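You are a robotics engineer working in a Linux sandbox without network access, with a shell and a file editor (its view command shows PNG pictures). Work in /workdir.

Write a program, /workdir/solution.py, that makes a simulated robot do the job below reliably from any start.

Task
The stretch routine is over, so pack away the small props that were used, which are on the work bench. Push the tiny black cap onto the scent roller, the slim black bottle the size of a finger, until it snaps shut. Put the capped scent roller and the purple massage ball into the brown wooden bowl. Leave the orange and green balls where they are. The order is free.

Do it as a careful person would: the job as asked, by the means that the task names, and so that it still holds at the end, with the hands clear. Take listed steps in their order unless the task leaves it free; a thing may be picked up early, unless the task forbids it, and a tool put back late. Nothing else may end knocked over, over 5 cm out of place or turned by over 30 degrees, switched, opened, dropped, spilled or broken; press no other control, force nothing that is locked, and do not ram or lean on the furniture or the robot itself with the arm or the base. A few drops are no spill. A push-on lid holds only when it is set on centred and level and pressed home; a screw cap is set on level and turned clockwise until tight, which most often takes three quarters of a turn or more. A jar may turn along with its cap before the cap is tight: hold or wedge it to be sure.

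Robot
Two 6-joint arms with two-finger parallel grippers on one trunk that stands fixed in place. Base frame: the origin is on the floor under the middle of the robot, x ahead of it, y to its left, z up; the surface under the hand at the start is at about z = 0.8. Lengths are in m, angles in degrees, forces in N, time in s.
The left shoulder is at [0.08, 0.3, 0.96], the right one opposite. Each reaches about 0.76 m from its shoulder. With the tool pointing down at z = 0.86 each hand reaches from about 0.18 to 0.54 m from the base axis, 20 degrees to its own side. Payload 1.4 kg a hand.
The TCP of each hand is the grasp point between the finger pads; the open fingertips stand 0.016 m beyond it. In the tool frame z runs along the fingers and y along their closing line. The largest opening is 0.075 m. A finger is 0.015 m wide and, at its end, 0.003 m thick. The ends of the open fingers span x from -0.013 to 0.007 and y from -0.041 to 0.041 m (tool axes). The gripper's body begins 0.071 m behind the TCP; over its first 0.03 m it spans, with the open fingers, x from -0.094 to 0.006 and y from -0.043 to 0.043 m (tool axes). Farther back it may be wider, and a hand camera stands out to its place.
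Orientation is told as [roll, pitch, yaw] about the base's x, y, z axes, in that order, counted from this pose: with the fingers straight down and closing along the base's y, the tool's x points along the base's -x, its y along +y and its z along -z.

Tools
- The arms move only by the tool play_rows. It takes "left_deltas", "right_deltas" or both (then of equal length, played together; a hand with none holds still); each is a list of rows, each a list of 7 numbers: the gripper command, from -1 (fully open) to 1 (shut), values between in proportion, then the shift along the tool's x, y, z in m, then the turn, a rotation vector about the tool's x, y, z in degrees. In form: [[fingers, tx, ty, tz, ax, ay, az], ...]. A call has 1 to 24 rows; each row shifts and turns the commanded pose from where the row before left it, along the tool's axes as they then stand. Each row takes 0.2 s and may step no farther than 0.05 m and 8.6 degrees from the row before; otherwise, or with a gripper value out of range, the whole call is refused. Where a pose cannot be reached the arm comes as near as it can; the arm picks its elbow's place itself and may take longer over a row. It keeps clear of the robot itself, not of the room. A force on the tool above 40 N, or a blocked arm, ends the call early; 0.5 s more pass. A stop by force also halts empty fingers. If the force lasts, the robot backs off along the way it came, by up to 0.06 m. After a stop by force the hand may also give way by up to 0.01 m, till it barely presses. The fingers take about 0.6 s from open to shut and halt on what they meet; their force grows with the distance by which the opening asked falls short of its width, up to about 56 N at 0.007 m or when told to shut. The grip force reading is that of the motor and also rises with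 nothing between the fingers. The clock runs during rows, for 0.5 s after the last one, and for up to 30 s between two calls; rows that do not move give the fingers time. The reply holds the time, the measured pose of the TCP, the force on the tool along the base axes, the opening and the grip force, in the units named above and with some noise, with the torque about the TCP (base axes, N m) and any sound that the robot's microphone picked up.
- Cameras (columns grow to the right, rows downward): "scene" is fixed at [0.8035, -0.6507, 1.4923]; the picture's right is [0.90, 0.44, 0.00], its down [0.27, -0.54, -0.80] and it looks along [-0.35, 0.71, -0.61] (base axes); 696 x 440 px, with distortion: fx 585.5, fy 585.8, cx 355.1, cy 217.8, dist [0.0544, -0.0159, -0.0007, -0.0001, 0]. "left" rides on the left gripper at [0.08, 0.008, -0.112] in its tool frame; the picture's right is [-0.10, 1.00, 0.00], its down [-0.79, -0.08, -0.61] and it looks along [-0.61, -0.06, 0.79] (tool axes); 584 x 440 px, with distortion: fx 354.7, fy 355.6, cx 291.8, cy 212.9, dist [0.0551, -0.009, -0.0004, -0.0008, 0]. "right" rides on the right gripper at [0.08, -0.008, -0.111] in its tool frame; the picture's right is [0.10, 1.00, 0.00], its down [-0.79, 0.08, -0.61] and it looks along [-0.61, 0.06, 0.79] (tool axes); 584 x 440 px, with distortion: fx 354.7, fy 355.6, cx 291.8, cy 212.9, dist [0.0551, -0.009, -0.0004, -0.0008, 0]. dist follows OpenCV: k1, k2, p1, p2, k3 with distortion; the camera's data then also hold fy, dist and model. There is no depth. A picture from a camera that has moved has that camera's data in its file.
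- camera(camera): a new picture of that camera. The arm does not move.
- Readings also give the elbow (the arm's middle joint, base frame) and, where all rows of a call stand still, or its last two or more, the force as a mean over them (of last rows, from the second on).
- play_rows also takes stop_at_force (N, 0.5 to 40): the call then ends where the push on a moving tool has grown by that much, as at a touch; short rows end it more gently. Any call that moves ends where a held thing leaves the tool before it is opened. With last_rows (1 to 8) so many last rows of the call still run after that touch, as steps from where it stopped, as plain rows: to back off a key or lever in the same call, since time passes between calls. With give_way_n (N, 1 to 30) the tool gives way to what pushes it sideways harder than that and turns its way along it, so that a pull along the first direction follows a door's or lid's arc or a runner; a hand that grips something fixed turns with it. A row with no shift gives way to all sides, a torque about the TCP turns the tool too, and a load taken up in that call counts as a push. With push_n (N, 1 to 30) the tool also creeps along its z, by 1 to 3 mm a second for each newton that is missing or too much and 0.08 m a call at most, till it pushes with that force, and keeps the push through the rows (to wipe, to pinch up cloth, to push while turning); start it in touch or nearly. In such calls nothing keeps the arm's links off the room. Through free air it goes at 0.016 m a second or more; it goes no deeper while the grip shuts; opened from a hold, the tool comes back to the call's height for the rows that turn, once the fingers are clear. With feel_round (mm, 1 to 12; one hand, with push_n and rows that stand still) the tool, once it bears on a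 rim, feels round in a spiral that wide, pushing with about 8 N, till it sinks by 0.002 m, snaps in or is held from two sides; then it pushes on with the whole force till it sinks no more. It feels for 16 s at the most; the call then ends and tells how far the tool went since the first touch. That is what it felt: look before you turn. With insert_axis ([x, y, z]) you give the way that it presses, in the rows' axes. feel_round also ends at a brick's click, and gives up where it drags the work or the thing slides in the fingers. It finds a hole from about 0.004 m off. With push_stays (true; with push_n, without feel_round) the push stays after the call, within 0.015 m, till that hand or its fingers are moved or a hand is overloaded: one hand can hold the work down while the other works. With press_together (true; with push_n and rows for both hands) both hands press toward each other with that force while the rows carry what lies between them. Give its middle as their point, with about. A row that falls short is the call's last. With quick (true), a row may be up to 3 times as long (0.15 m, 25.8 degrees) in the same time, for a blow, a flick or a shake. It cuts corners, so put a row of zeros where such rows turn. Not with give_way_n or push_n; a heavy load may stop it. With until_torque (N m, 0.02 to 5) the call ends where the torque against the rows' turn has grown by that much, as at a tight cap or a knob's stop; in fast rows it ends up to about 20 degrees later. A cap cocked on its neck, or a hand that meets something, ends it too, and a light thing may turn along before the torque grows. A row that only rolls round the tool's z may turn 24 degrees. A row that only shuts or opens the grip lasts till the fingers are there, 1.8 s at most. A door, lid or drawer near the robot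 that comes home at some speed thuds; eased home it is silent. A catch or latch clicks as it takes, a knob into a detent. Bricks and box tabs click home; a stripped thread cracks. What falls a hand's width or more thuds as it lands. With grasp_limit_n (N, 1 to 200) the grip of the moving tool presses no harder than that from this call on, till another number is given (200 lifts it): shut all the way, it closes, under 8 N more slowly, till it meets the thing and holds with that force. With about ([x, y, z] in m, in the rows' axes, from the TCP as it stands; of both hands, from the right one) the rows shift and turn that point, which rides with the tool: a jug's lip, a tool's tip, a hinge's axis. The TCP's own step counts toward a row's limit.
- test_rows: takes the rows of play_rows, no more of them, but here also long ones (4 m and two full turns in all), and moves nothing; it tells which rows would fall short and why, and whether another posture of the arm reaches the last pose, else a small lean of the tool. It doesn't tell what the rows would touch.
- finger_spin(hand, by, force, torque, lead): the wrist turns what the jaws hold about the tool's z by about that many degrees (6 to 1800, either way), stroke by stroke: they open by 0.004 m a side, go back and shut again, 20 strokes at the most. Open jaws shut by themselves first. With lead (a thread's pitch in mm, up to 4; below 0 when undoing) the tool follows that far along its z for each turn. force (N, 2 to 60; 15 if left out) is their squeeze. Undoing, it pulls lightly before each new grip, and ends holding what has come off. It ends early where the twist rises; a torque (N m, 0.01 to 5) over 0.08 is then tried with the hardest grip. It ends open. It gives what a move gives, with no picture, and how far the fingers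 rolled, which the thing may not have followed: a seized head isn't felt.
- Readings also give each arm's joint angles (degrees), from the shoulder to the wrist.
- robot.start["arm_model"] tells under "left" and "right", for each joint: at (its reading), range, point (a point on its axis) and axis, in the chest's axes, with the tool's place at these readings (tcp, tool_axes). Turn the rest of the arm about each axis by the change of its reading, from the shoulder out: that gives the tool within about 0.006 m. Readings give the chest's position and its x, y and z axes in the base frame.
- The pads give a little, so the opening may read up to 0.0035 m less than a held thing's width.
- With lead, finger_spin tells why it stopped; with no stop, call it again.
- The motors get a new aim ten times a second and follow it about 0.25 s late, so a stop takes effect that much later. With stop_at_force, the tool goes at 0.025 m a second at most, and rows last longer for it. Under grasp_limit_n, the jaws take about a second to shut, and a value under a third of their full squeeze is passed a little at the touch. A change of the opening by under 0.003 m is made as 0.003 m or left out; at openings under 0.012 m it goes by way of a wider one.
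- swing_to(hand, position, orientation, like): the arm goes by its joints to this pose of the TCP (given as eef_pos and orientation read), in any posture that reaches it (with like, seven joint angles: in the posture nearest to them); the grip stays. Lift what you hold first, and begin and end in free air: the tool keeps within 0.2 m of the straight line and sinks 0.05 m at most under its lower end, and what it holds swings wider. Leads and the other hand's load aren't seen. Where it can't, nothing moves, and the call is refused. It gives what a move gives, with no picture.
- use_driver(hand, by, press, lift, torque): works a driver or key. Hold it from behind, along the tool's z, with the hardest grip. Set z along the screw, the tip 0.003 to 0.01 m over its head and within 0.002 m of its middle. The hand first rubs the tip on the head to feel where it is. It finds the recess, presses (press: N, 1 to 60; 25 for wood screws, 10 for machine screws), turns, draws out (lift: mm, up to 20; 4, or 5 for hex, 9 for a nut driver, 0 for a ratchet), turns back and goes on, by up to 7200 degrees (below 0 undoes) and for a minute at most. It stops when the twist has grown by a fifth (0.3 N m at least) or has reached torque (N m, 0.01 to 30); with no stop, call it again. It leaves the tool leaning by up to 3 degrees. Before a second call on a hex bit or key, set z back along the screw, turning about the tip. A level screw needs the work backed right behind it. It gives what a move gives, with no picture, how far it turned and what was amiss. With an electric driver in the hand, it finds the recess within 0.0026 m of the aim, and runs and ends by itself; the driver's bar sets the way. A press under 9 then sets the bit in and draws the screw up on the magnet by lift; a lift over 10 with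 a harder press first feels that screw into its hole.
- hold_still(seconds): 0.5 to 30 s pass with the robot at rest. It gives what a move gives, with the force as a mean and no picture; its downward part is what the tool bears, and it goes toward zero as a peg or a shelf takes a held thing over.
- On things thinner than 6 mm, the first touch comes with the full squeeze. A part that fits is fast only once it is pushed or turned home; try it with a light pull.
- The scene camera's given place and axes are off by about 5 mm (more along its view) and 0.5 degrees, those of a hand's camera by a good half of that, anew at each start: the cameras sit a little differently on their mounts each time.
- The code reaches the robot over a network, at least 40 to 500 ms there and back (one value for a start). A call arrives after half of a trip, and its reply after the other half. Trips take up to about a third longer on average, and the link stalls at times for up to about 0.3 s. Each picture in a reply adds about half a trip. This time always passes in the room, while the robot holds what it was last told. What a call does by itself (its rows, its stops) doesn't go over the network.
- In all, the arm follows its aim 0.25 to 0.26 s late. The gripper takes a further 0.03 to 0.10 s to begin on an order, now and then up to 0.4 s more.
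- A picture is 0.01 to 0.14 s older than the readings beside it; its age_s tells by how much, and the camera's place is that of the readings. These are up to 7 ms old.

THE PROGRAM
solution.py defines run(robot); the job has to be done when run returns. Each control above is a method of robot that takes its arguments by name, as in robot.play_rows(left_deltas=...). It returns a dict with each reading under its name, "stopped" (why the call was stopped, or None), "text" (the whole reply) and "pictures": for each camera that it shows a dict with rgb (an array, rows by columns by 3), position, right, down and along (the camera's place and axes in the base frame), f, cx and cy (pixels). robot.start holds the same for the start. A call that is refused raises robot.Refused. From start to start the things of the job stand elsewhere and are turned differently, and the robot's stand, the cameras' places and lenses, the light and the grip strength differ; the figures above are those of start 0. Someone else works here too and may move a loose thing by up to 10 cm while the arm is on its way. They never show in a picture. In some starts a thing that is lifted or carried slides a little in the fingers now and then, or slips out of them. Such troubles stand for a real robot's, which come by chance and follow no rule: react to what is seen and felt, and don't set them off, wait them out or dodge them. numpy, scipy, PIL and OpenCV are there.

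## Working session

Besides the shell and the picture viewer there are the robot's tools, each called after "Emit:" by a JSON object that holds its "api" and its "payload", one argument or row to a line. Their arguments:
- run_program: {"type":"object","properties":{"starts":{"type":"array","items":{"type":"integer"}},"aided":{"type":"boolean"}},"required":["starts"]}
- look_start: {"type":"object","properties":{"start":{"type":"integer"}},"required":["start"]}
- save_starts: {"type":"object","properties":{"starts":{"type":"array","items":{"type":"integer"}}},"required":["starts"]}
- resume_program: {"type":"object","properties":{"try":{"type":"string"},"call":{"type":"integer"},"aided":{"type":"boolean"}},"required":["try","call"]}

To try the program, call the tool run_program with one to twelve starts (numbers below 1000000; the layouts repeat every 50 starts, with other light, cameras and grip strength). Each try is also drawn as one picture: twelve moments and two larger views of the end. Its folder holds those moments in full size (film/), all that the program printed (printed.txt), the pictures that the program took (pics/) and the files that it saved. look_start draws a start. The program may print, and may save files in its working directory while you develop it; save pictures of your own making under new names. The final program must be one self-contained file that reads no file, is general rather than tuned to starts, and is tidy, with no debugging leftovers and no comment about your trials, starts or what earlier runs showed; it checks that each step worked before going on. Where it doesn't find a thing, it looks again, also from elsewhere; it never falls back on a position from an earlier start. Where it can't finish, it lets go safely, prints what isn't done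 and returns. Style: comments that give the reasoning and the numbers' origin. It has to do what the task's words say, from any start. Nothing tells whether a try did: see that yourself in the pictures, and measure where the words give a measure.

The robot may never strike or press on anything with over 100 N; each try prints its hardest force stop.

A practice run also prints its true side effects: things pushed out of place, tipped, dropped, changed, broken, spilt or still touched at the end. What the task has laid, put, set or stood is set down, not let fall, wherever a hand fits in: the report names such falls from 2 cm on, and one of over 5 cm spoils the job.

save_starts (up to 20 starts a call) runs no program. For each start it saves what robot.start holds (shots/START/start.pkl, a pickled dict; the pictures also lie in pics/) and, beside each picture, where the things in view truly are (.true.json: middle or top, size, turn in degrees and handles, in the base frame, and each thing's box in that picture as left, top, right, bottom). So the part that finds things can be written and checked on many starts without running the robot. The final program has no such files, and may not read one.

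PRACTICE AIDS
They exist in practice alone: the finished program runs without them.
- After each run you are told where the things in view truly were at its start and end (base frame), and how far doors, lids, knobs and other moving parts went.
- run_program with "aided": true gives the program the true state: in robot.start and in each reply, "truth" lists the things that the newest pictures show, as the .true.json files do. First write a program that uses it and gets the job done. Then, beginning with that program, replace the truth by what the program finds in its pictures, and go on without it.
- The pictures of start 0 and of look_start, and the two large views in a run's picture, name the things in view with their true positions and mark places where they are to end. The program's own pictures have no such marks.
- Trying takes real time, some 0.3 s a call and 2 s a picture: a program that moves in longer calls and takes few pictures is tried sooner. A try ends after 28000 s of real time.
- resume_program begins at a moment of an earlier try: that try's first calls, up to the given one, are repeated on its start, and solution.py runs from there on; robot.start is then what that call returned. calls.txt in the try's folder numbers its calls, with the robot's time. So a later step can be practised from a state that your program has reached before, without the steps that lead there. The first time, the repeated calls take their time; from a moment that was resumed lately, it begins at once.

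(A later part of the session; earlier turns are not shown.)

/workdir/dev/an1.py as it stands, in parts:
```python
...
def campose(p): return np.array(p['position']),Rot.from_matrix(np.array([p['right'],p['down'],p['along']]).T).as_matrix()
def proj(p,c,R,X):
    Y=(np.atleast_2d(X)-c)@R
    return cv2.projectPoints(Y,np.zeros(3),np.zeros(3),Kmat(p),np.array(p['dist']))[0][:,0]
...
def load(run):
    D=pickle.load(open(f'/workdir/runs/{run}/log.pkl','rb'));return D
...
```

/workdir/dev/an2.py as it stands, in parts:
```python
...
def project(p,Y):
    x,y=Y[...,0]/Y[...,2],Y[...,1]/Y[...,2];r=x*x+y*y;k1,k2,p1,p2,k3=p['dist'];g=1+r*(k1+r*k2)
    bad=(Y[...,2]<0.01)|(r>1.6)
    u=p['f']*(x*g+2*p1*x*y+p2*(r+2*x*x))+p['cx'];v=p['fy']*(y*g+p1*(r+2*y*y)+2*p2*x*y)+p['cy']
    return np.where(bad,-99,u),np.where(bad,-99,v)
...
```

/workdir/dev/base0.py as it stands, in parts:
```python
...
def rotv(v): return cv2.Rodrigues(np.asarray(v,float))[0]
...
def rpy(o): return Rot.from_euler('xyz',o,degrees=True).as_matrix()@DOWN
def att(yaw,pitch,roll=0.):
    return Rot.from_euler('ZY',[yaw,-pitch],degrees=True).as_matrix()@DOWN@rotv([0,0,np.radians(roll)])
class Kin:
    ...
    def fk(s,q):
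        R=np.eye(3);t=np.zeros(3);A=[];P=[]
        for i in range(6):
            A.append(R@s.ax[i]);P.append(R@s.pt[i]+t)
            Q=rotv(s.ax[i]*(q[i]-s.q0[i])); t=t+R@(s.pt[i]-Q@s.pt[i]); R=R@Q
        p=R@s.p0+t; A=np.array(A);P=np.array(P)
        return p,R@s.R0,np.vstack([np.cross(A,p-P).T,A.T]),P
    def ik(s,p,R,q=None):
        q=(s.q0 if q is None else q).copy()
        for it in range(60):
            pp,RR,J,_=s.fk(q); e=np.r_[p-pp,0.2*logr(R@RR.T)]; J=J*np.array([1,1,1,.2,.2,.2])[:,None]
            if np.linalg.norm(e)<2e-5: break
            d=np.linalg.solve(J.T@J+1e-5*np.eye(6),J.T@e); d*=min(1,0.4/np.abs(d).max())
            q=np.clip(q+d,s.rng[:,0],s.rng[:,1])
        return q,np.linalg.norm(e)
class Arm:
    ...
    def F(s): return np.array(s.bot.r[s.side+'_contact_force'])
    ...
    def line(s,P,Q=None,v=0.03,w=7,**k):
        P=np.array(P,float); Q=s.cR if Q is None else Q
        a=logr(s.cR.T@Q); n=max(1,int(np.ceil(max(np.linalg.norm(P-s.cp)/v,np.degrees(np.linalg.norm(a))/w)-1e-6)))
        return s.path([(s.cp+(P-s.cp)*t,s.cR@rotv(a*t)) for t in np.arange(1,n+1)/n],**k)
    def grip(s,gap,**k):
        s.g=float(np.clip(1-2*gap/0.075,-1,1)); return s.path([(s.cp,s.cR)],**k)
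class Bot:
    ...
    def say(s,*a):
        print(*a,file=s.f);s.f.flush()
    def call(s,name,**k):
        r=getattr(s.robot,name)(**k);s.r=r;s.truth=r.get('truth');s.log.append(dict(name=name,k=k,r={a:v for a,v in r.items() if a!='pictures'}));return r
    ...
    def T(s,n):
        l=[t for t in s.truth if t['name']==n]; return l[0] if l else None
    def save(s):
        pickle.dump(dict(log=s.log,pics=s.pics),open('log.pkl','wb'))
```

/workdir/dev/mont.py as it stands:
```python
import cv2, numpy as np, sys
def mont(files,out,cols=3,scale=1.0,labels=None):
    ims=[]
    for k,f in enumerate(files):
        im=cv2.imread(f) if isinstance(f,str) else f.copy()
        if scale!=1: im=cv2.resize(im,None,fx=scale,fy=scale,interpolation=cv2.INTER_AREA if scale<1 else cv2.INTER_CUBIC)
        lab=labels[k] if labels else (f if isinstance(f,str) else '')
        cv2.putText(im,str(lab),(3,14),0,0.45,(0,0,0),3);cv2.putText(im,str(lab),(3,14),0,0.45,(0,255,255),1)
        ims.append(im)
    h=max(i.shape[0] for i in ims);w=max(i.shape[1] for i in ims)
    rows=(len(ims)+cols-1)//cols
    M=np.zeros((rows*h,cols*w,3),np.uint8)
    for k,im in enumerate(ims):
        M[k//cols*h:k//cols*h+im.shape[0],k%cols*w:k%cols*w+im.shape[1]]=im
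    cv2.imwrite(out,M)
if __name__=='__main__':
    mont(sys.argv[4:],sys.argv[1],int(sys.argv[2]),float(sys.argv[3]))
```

Emit:
{"api": "run_program", "payload": {
  "starts": [20],
  "aided": true
}}

```text
start 20: the program ran to its end; ended at 60 s after 58 calls; force stops 0; side effects: none; picture: runs/005_start20/film.png
truly, at the start (base frame, m): scent roller middle [0.672, -0.275, 0.824], turned -30.0 degrees; massage ball middle [0.641, -0.074, 0.831], turned 73.0 degrees; ball bowl middle [0.704, 0.174, 0.828], turned -11.0 degrees; roller cap middle [0.45, -0.17, 0.81], turned 0.0 degrees; add key middle [0.581, -0.355, 0.859], slid to -0.0 (shut 0.0, open 0.002); start key middle [0.581, -0.395, 0.859], slid to -0.0 (shut 0.0, open 0.002); hold timer middle [0.575, -0.395, 0.829], turned -90.0 degrees; clear key middle [0.581, -0.435, 0.859], slid to -0.0 (shut 0.0, open 0.002); strap ring middle [0.547, -0.495, 0.802], turned 0.0 degrees; sponge middle [0.675, -0.375, 0.816]; yoga block middle [0.665, 0.435, 0.838], turned -9.0 degrees; middle bench drawer middle [0.5, 0.0, 0.668], slid to 0.0 (shut 0.0, open 0.36); mat spray trigger middle [0.76, -0.369, 0.98], turned to -0.0 degrees (shut 0.0, open 20.0); mat spray middle [0.79, -0.365, 0.912], turned 8.0 degrees; stretch strap middle [0.731, -0.549, 0.819], its own corners [[0.568, -0.515, 0.802], [0.761, -0.57, 0.801], [0.761, -0.57, 0.841], [0.568, -0.475, 0.802]], 21% lying open
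truly, at the end (base frame, m): scent roller middle [0.672, -0.275, 0.824], turned -30.0 degrees; massage ball middle [0.641, -0.074, 0.831], turned 73.0 degrees; ball bowl middle [0.704, 0.174, 0.828], turned -11.0 degrees; roller cap middle [0.45, -0.17, 0.81], turned 0.0 degrees; middle bench drawer middle [0.5, 0.0, 0.668], slid to 0.0 (shut 0.0, open 0.36); add key middle [0.581, -0.355, 0.859], slid to -0.0 (shut 0.0, open 0.002); start key middle [0.581, -0.395, 0.859], slid to -0.0 (shut 0.0, open 0.002); hold timer middle [0.575, -0.395, 0.829], turned -90.0 degrees; clear key middle [0.581, -0.435, 0.859], slid to -0.0 (shut 0.0, open 0.002); sponge middle [0.675, -0.375, 0.816]; strap ring middle [0.547, -0.495, 0.802], turned 0.0 degrees
truly, parts that move: add key slides from 0 (shut) to 2 (open) mm: -0 at the start, -0 to -0 on the way, -0 at the end; start key slides from 0 (shut) to 2 (open) mm: -0 at the start, -0 to -0 on the way, -0 at the end; clear key slides from 0 (shut) to 2 (open) mm: -0 at the start, -0 to -0 on the way, -0 at the end; middle bench drawer slides from 0 (shut) to 360 (open) mm: 0 at the start, 0 to 0 on the way, 0 at the end; mat spray trigger turns from 0 (shut) to 20 (open) degrees: -0 at the start, -0 to -0 on the way, -0 at the end
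```

```bash
cd /workdir/runs/005_start20; python3 ../../dev/mont.py /tmp/m1.png 3 1 $(ls pics/*left.png | tail -8) $(ls pics/*scene.png | tail -1)
```

```text
(no output)
```

View /tmp/m1.png

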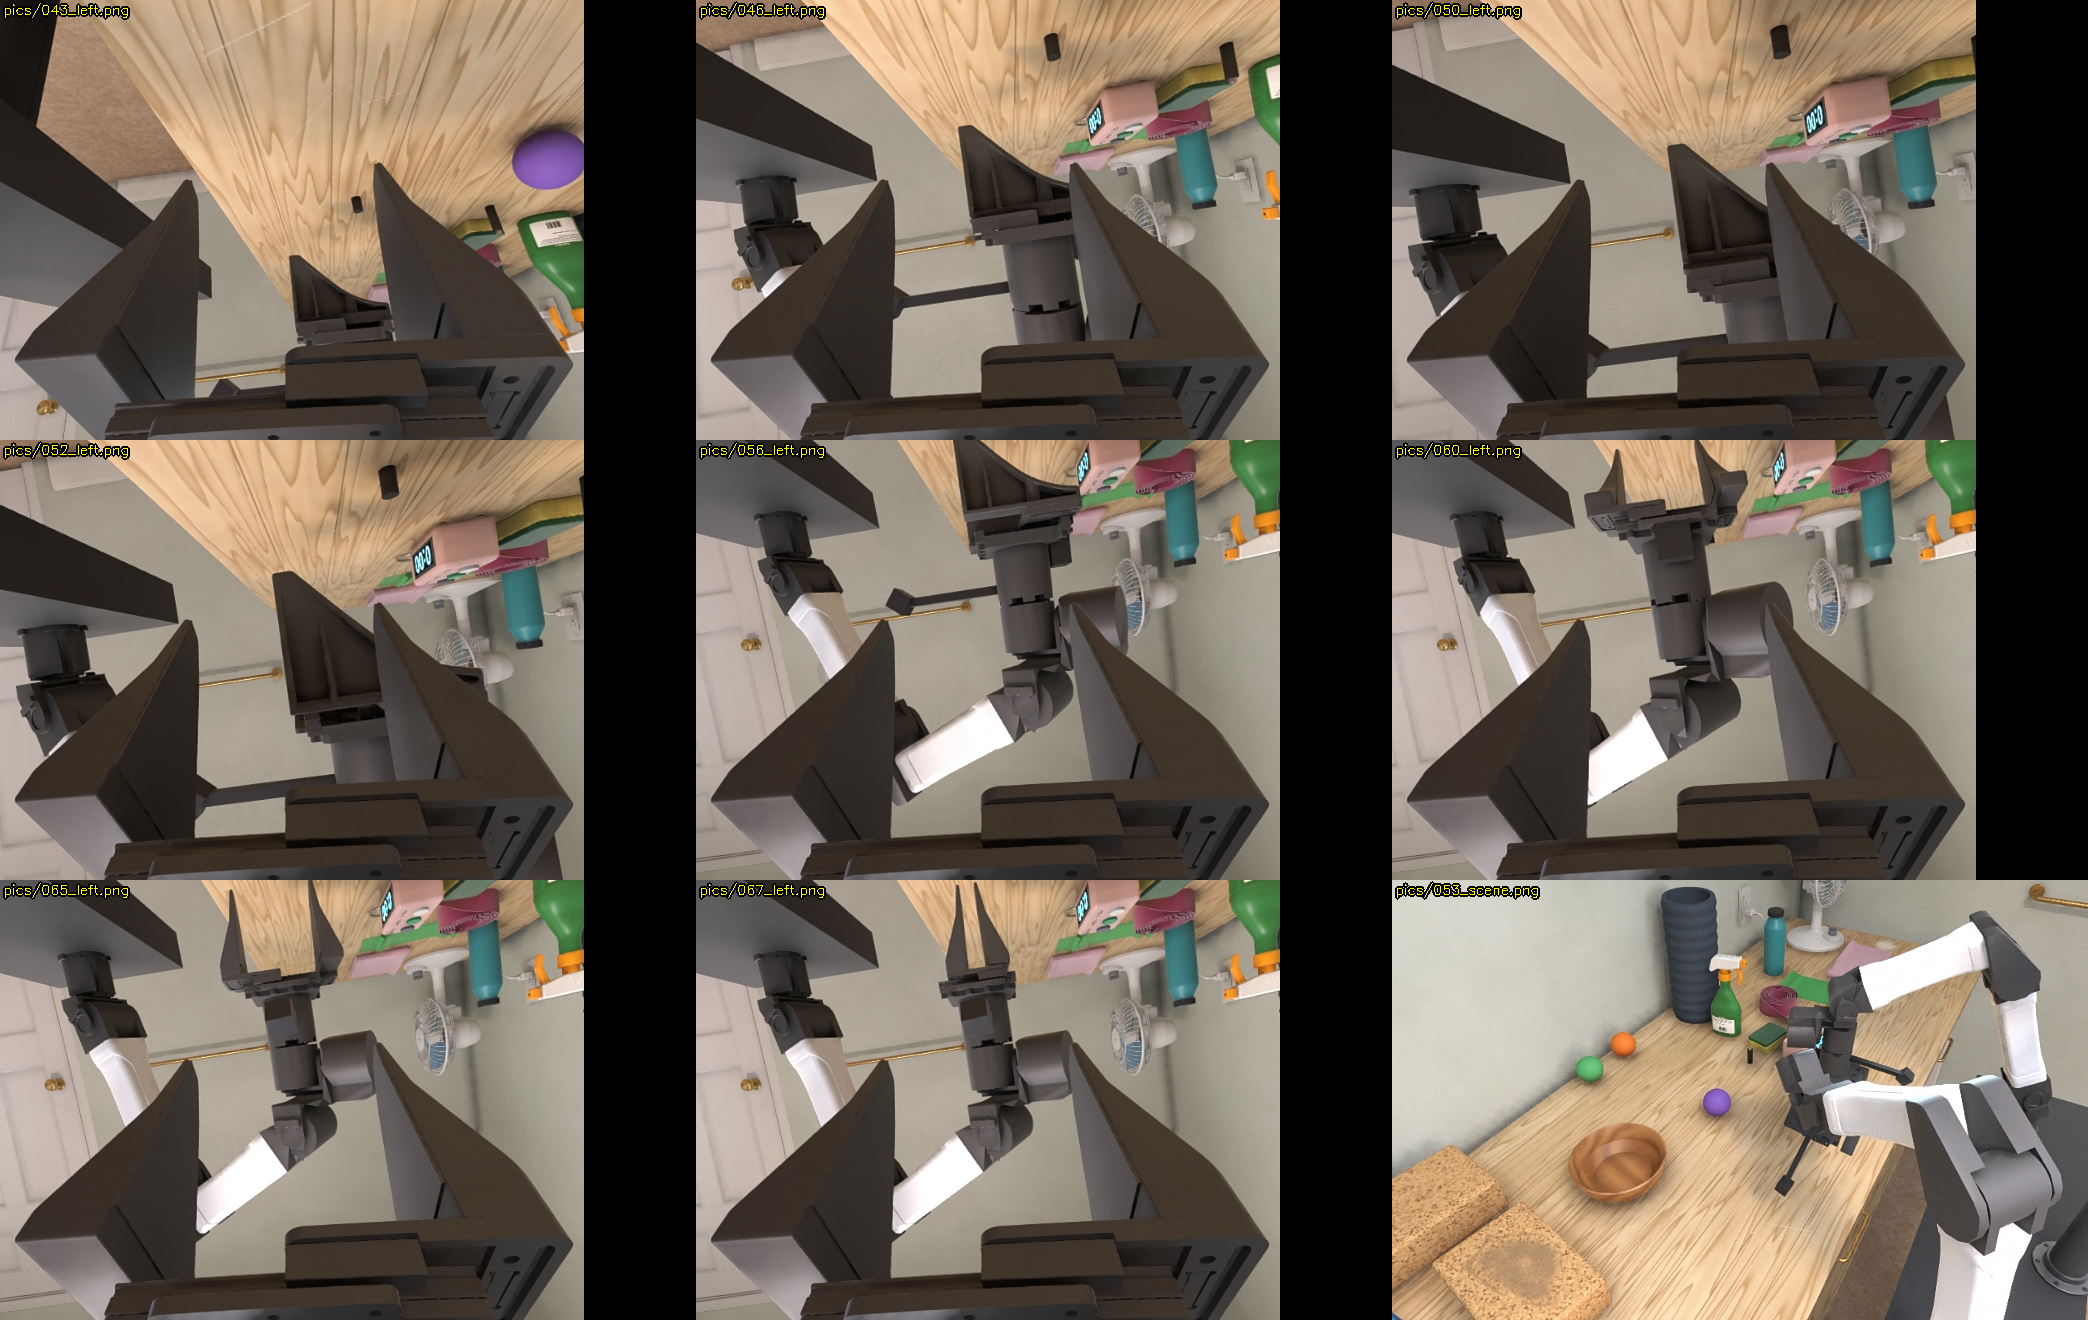

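```bash
cd /workdir/dev; cat > an6.py <<'E'
from an2 import *
from mont import mont
D=load('005_start20');P=[p for p in D['pics'] if p['tag']=='side']
ims=[]
for p,y,span,res in ((P[3],0.041,(-0.11,0.04,-0.1,0.04),0.00025),(P[4],0.0,(-0.17,0.13,-0.25,0.03),0.0005)):
    c,R=campose(p);tp=np.array(p['r']['right_eef_pos']);tR=rpy(p['r']['right_orientation'])
    gx,gz=np.meshgrid(np.arange(span[0],span[1],res),np.arange(span[2],span[3],res))
    X=tp+np.stack([gx,gx*0+y,gz],-1)@tR.T;u,v=project(p,(X-c)@R)
    im=cv2.remap(p['rgb'][...,::-1],u.astype(np.float32),v.astype(np.float32),cv2.INTER_CUBIC);im=(255*(im/255)**.6).astype(np.uint8)
    im[::40]=(0,0,255);im[:,::40]=(0,0,255);ims.append(im)
G=[p for p in D['pics'] if p['tag']=='gap' and p['cam']=='right']
p=G[3];c,R=campose(p);tp=np.array(p['r']['right_eef_pos']);tR=rpy(p['r']['right_orientation']);g=p['r']['right_finger_gap'];print(g)
im=cv2.resize(p['rgb'][140:290,220:370,::-1],None,fx=4,fy=4,interpolation=cv2.INTER_CUBIC);im=(255*(im/255)**.6).astype(np.uint8)
for X in [(0,0,0)]+[(x,s*(g/2+t),z) for x in (.007,-.004) for s in (-1,1) for t in (0,.003) for z in (.016,)]:
    u=(proj(p,c,R,tp+tR@X)[0]-[220,140]+.5)*4-.5;cv2.circle(im,tuple(u.astype(int)),2,(0,0,255),-1)
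ims.append(im)
mont(ims,'/tmp/m1.png',3)
print([(p['r']['right_finger_gap']) for p in G]);print(tR.T@(c-tp),tR.T@R)
E
python3 an6.py
```

```text
0.014
[0.06, 0.045, 0.03, 0.014, 0.0, 0.075]
[ 0.08 -0.01 -0.11] [[ 0.1  -0.79 -0.61]
 [ 1.    0.08  0.06]
 [-0.   -0.61  0.79]]
```

View /tmp/m1.png

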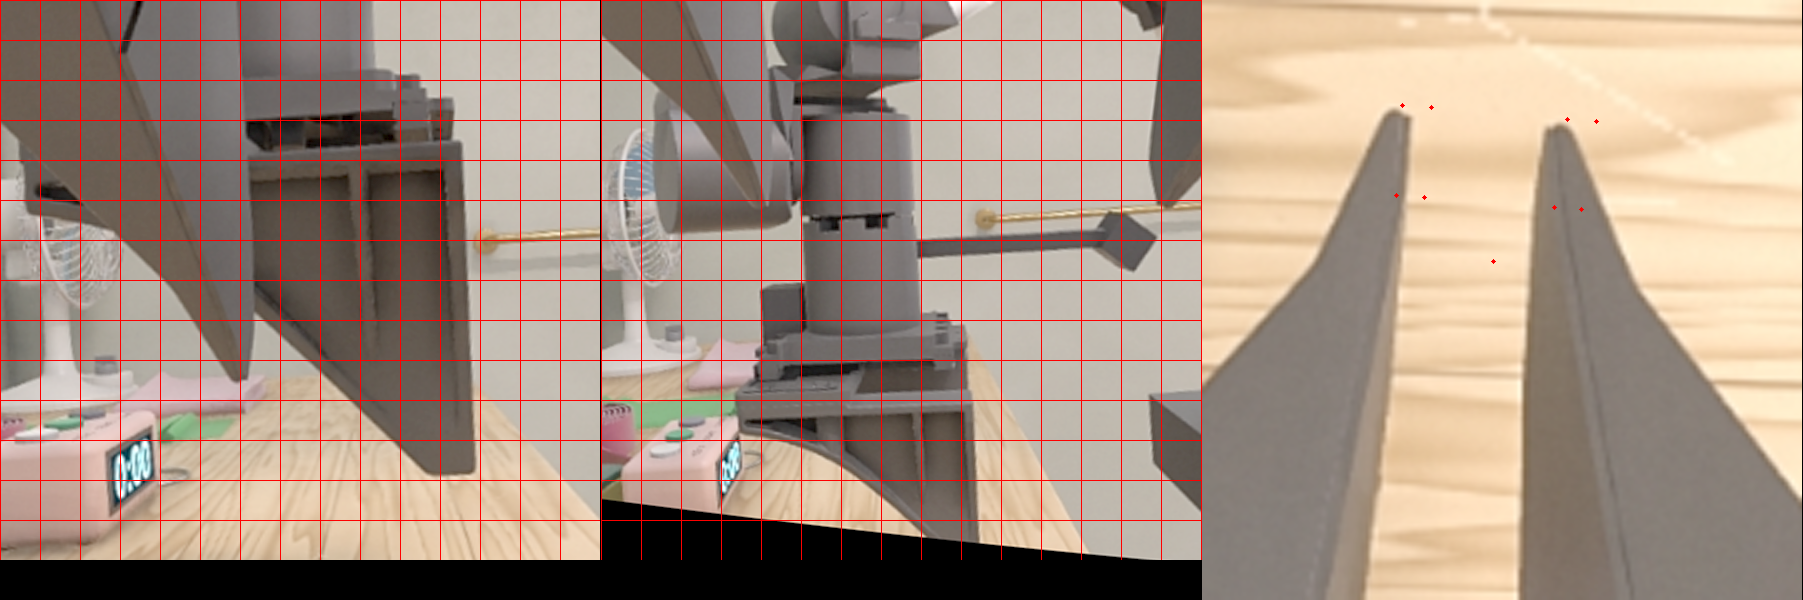

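```bash
cd /workdir; cat > dev/e4.py <<'E'
def run(robot):
    b=Bot(robot);np.set_printoptions(precision=2,suppress=True,linewidth=150)
    try:
        A=b.Rt
        A.line(A.cp+[0,0,0.04]);A.grip(0.0)
        for P,pitch in ((np.array([0.42,-0.24,0.85]),0),(np.array([0.52,-0.17,0.85]),25)):
            yaw=np.degrees(np.arctan2(P[1]+.3,P[0]-.06));R=att(yaw,pitch);Y=rotv([0,0,np.radians(yaw)])
            def rep(t):
                q=A.kin.ik(A.p,A.R,A.q)[0];qc=A.kin.ik(A.cp,A.cR,q)[0]
                b.say(t,Y.T@(A.p-A.cp)*1e3,np.degrees(A.q-qc),Y.T@np.array(b.r.get('right_mean force',A.F)),'z%.4f'%A.p[2],b.r['stopped'] or '')
            A.line(P+[0,0,0.05],R)
            for v in (0.01,0.003,0.001):
                for i in range(4):
                    A.line(P+[0,0,0.02]);A.line(P,v=v);rep(f'v{v}')
            A.line(P+[0,0,0.02]);rep('up')
            for i in range(6):
                A.line(A.cp-[0,0,0.003],v=0.001);rep('step')
            A.line([P[0],P[1],0.828],v=0.003);rep('low')
            for i in range(12):
                A.line(A.cp-[0,0,0.005],v=0.002);b.call('hold_still',seconds=0.5);rep('press')
                if abs(A.F[2])>22: break
            A.line(P+[0,0,0.05],R)
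        b.say(A.kin.fk(A.q)[0]-A.p)
    finally: b.save()
E
cat dev/base0.py dev/e4.py > solution.py
```

```text
(no output)
```

Emit:
{"api": "run_program", "payload": {
  "starts": [2],
  "aided": true
}}

```text
start 2: the program ran to its end; ended at 192 s after 118 calls; force stops 0; side effects: none; picture: runs/006_start2/film.png
truly, at the start (base frame, m): scent roller middle [0.569, -0.041, 0.824], turned 87.0 degrees; massage ball middle [0.531, 0.078, 0.831], turned 38.0 degrees; ball bowl middle [0.692, 0.273, 0.828], turned 9.0 degrees; add key middle [0.581, -0.305, 0.859], slid to -0.0 (shut 0.0, open 0.002); start key middle [0.581, -0.345, 0.859], slid to -0.0 (shut 0.0, open 0.002); hold timer middle [0.575, -0.345, 0.829], turned -90.0 degrees; roller cap middle [0.45, -0.12, 0.81], turned 0.0 degrees; clear key middle [0.581, -0.385, 0.859], slid to -0.0 (shut 0.0, open 0.002); strap ring middle [0.547, -0.445, 0.802], turned 0.0 degrees; sponge middle [0.675, -0.325, 0.816]; yoga block middle [0.665, 0.485, 0.838], turned -9.0 degrees; middle bench drawer middle [0.5, 0.05, 0.668], slid to 0.0 (shut 0.0, open 0.36); mat spray trigger middle [0.76, -0.319, 0.98], turned to -0.0 degrees (shut 0.0, open 20.0); stretch strap middle [0.731, -0.499, 0.819], its own corners [[0.568, -0.465, 0.802], [0.761, -0.52, 0.801], [0.761, -0.52, 0.841], [0.568, -0.425, 0.802]], 21% lying open; mat spray middle [0.79, -0.315, 0.912], turned 8.0 degrees
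truly, at the end (base frame, m): scent roller middle [0.569, -0.041, 0.824], turned 87.0 degrees; massage ball middle [0.531, 0.078, 0.831], turned 38.0 degrees; ball bowl middle [0.692, 0.273, 0.828], turned 9.0 degrees; roller cap middle [0.45, -0.12, 0.81], turned 0.0 degrees; add key middle [0.581, -0.305, 0.859], slid to -0.0 (shut 0.0, open 0.002); start key middle [0.581, -0.345, 0.859], slid to -0.0 (shut 0.0, open 0.002); hold timer middle [0.575, -0.345, 0.829], turned -90.0 degrees; clear key middle [0.581, -0.385, 0.859], slid to -0.0 (shut 0.0, open 0.002); sponge middle [0.675, -0.325, 0.816]; strap ring middle [0.547, -0.445, 0.802], turned 0.0 degrees; mat spray trigger middle [0.76, -0.319, 0.98], turned to -0.0 degrees (shut 0.0, open 20.0); middle bench drawer middle [0.5, 0.05, 0.668], slid to 0.0 (shut 0.0, open 0.36); mat spray middle [0.79, -0.315, 0.912], turned 8.0 degrees; yoga block middle [0.665, 0.485, 0.838], turned -9.0 degrees; stretch strap middle [0.731, -0.499, 0.819], its own corners [[0.568, -0.465, 0.802], [0.761, -0.52, 0.801], [0.761, -0.52, 0.841], [0.568, -0.425, 0.802]], 21% lying open
truly, parts that move: add key slides from 0 (shut) to 2 (open) mm: -0 at the start, -0 to -0 on the way, -0 at the end; start key slides from 0 (shut) to 2 (open) mm: -0 at the start, -0 to -0 on the way, -0 at the end; clear key slides from 0 (shut) to 2 (open) mm: -0 at the start, -0 to -0 on the way, -0 at the end; middle bench drawer slides from 0 (shut) to 360 (open) mm: 0 at the start, 0 to 0 on the way, 0 at the end; mat spray trigger turns from 0 (shut) to 20 (open) degrees: -0 at the start, -0 to -0 on the way, -0 at the end
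```

```bash
cd /workdir; cat runs/006_start2/log.txt
```

```text
v0.01 [2.07 1.48 4.9 ] [ 0.04 -0.56 -0.4   0.25 -0.3   0.  ] [0.54 0.21 2.4 ] z0.8549 
v0.01 [1.05 0.84 4.1 ] [ 0.04 -0.56 -0.2   0.15 -0.3   0.  ] [-0.39 -0.54  1.7 ] z0.8541 
v0.01 [2.71 1.07 5.9 ] [ 0.04 -0.56 -0.6   0.45 -0.3   0.  ] [-0.13  0.43  1.3 ] z0.8559 
v0.01 [2.61 0.48 6.3 ] [-0.06 -0.56 -0.7   0.45 -0.3   0.  ] [-0.84 -0.16  1.8 ] z0.8563 
v0.003 [1.69 1.04 5.3 ] [ 0.04 -0.66 -0.4   0.35 -0.3   0.  ] [ 0.48 -0.18  1.2 ] z0.8553 
v0.003 [1.79 1.02 4.5 ] [ 0.04 -0.66 -0.3   0.15 -0.3   0.  ] [0.3  0.56 1.9 ] z0.8545 
v0.003 [1.76 0.82 3.9 ] [ 0.04 -0.66 -0.1  -0.05 -0.3   0.  ] [-0.12  0.53  1.1 ] z0.8539 
v0.003 [2.1  1.07 4.  ] [ 0.04 -0.56 -0.2  -0.05 -0.3   0.  ] [-0.79 -0.48  2.  ] z0.8540 
v0.001 [1.32 0.59 4.2 ] [-0.06 -0.56 -0.3   0.25 -0.3   0.  ] [1.51 0.56 2.2 ] z0.8542 
v0.001 [1.33 1.3  4.5 ] [ 0.04 -0.56 -0.3   0.25 -0.3   0.  ] [ 0.16 -0.23  1.  ] z0.8545 
v0.001 [1.13 0.72 3.  ] [-0.06 -0.56 -0.   -0.05 -0.3   0.01] [-0.18 -1.09  1.8 ] z0.8530 
v0.001 [1.25 0.81 3.4 ] [ 0.04 -0.56  0.   -0.05 -0.3   0.  ] [0.97 0.35 1.2 ] z0.8534 
up [-3.35  1.17 -7.3 ] [ 0.04  0.83  0.62 -0.36 -0.3   0.  ] [-1.35  0.43 -2.3 ] z0.8627 
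step [-2.76  1.07 -4.3 ] [ 0.04  0.64  0.22  0.14 -0.3   0.  ] [ 2.86  1.35 -1.4 ] z0.8627 
step [-0.31  1.17 -2.  ] [ 0.04  0.45 -0.18  0.03 -0.3   0.  ] [-2.4  -0.41 -0.3 ] z0.8620 
step [-0.46  0.89 -1.4 ] [ 0.04  0.24  0.04  0.02 -0.3   0.  ] [ 2.15 -0.46  0.5 ] z0.8596 
step [0.82 1.28 1.  ] [ 0.04  0.03 -0.34  0.2  -0.3   0.  ] [2.14 0.05 1.5 ] z0.8590 
step [0.84 1.38 1.4 ] [ 0.04 -0.18 -0.01 -0.12 -0.3   0.01] [3.49 0.23 1.  ] z0.8564 
step [1.74 0.72 3.4 ] [-0.06 -0.41 -0.26  0.07 -0.3   0.  ] [ 0.46 -0.28  1.7 ] z0.8554 
low [1.91 1.1  4.7 ] [ 0.04 -0.7  -0.13  0.02 -0.3   0.  ] [-0.97  0.26  1.6 ] z0.8327 
press [1.46 1.48 3.8 ] [ 0.04 -0.56 -0.09  0.15 -0.3   0.  ] [-0.21  0.07  1.42] z0.8268 
press [2.58 0.89 3.8 ] [ 0.04 -0.44 -0.33  0.17 -0.3   0.  ] [-0.4  -0.03  1.47] z0.8218 
press [1.81 1.12 3.7 ] [ 0.04 -0.63  0.04 -0.12 -0.3   0.  ] [ 0.02 -0.04  1.82] z0.8167 
press [1.5  1.07 7.6 ] [ 0.04 -1.04 -0.35  0.69 -0.3   0.  ] [0.15 0.32 4.21] z0.8156 
press [ 1.41  1.18 12.4 ] [ 0.04 -1.56 -0.73  1.58 -0.3   0.  ] [ 0.81 -0.08  6.46] z0.8154 
press [ 1.41  1.18 17.2 ] [ 0.04 -2.   -0.98  2.47 -0.3   0.  ] [ 1.19 -0.3   9.26] z0.8152 
press [ 1.5   1.07 22.1 ] [ 0.04 -2.55 -1.31  3.26 -0.3   0.  ] [ 0.87 -0.05 11.42] z0.8151 
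press [ 1.55  0.76 27.  ] [-0.06 -3.11 -1.62  4.13 -0.3   0.  ] [ 1.2   0.07 13.29] z0.8150 
press [ 1.55  0.76 31.8 ] [-0.06 -3.69 -1.91  4.89 -0.3   0.  ] [ 0.78 -0.09 15.79] z0.8148 
press [ 1.3  1.1 36.5] [ 0.04 -4.28 -2.08  5.75 -0.3   0.1 ] [ 0.12  0.16 18.66] z0.8145 
press [ 1.3  1.1 41.3] [ 0.04 -4.88 -2.32  6.6  -0.3   0.1 ] [-2.05  0.03 20.35] z0.8143 
press [ 1.59  1.05 46.2 ] [ 0.04 -5.4  -2.55  7.34 -0.3   0.1 ] [-2.61  0.12 23.23] z0.8142 
v0.01 [ 1.62 -0.87  5.  ] [-0.18 -0.53 -0.15 -0.02 -0.2   0.3 ] [ 0.04 -0.95  1.9 ] z0.8550 
v0.01 [ 2.2  -1.04  5.3 ] [-0.18 -0.53 -0.15 -0.12 -0.2   0.3 ] [ 1.72 -0.17  1.1 ] z0.8553 
v0.01 [ 3.5  -0.47  6.8 ] [-0.18 -0.53 -0.55  0.08 -0.2   0.2 ] [ 0.76 -1.36  1.6 ] z0.8568 
v0.01 [ 4.14 -0.44  7.7 ] [-0.18 -0.43 -0.75  0.18 -0.2   0.3 ] [ 0.83 -0.75  2.4 ] z0.8577 
v0.003 [ 1.98 -0.35  4.1 ] [-0.08 -0.43 -0.05 -0.22 -0.2   0.3 ] [ 1.74 -0.08  2.4 ] z0.8541 
v0.003 [ 3.01 -0.75  5.5 ] [-0.18 -0.33 -0.45 -0.02 -0.2   0.2 ] [-0.44  0.64  1.7 ] z0.8555 
v0.003 [2.84 0.13 4.5 ] [-0.08 -0.33 -0.35 -0.12 -0.2   0.3 ] [ 0.64 -1.43  3.6 ] z0.8545 
v0.003 [ 2.79 -0.06  4.  ] [-0.08 -0.23 -0.35 -0.02 -0.2   0.2 ] [0.6  0.66 1.9 ] z0.8540 
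v0.001 [2.82 0.04 3.7 ] [-0.08 -0.23 -0.45 -0.02 -0.2   0.3 ] [-3.53 -0.35  1.4 ] z0.8537 
v0.001 [ 2.86 -0.18  4.6 ] [-0.08 -0.13 -0.75  0.28 -0.2   0.2 ] [ 0.72 -0.41  1.  ] z0.8546 
v0.001 [ 3.85 -0.36  4.7 ] [-0.08 -0.03 -0.95  0.28 -0.2   0.2 ] [ 0.23 -0.27  1.1 ] z0.8547 
v0.001 [3.64 0.01 4.8 ] [-0.08 -0.03 -1.05  0.48 -0.2   0.2 ] [-0.99  0.18  2.3 ] z0.8548 
up [ -1.    -0.24 -10.  ] [-0.08  1.36 -0.08 -0.19 -0.2   0.2 ] [-2.42 -0.46 -3.  ] z0.8600 
step [-0.88 -0.17 -7.  ] [-0.08  1.17 -0.48  0.4  -0.2   0.2 ] [ 0.73  0.   -0.4 ] z0.8600 
step [ 1.   -0.49 -3.9 ] [-0.18  0.97 -0.86  0.48 -0.2   0.2 ] [-0.79 -0.61  1.  ] z0.8601 
step [ 2.71 -0.35 -0.6 ] [-0.08  0.77 -1.04  0.47 -0.2   0.2 ] [2.11 0.13 1.  ] z0.8604 
step [ 2.01 -0.26 -0.1 ] [-0.08  0.56 -0.92  0.45 -0.2   0.2 ] [0.6  0.66 0.9 ] z0.8579 
step [ 3.27 -0.2   2.8 ] [-0.08  0.35 -1.17  0.52 -0.2   0.2 ] [-0.46 -0.91  0.3 ] z0.8578 
step [ 2.88 -0.09  3.9 ] [-0.08  0.12 -1.12  0.7  -0.2   0.2 ] [-1.22 -0.28  1.4 ] z0.8559 
low [4.93 0.17 5.4 ] [-0.08  0.04 -1.23  0.48 -0.2   0.3 ] [ 0.39 -0.84  0.8 ] z0.8334 
press [4.59 0.05 5.4 ] [-0.08 -0.02 -1.18  0.5  -0.1   0.3 ] [ 0.22 -0.1   1.62] z0.8284 
press [4.59 0.05 6.7 ] [-0.08 -0.2  -1.11  0.5  -0.1   0.3 ] [-0.01 -0.05  1.87] z0.8247 
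press [5.03 0.14 6.1 ] [-0.08 -0.09 -1.22  0.6  -0.1   0.3 ] [-0.58  0.5   1.79] z0.8191 
press [5.03 0.14 7.6 ] [-0.08 -0.19 -1.4   0.89 -0.1   0.3 ] [-0.93 -0.17  3.66] z0.8156 
press [ 5.01 -0.27 12.4 ] [-0.08 -0.71 -1.66  1.67 -0.1   0.3 ] [0.64 0.09 5.56] z0.8154 
press [ 4.97 -0.05 17.2 ] [-0.08 -1.24 -1.9   2.44 -0.1   0.3 ] [0.43 0.15 7.8 ] z0.8152 
press [ 5.08  0.33 22.  ] [-0.08 -1.79 -2.22  3.21 -0.1   0.3 ] [-0.53 -0.08 10.97] z0.8150 
press [ 5.08  0.33 26.8 ] [-0.08 -2.35 -2.42  3.96 -0.1   0.3 ] [-2.07 -0.12 12.35] z0.8148 
press [ 5.04 -0.18 31.6 ] [-0.08 -2.93 -2.59  4.71 -0.1   0.3 ] [-2.22  0.02 13.95] z0.8146 
press [ 4.99  0.36 36.3 ] [ 0.02 -3.71 -2.54  5.15 -0.1   0.3 ] [-4.76 -0.39 16.27] z0.8143 
press [ 5.11 -0.3  41.  ] [-0.08 -4.22 -2.67  5.88 -0.1   0.3 ] [-5.55  0.37 18.44] z0.8140 
press [ 5.07 -0.08 45.8 ] [-0.08 -4.83 -2.88  6.6  -0.1   0.3 ] [-7.16 -0.15 20.26] z0.8138 
[ 0. -0. -0.]
```

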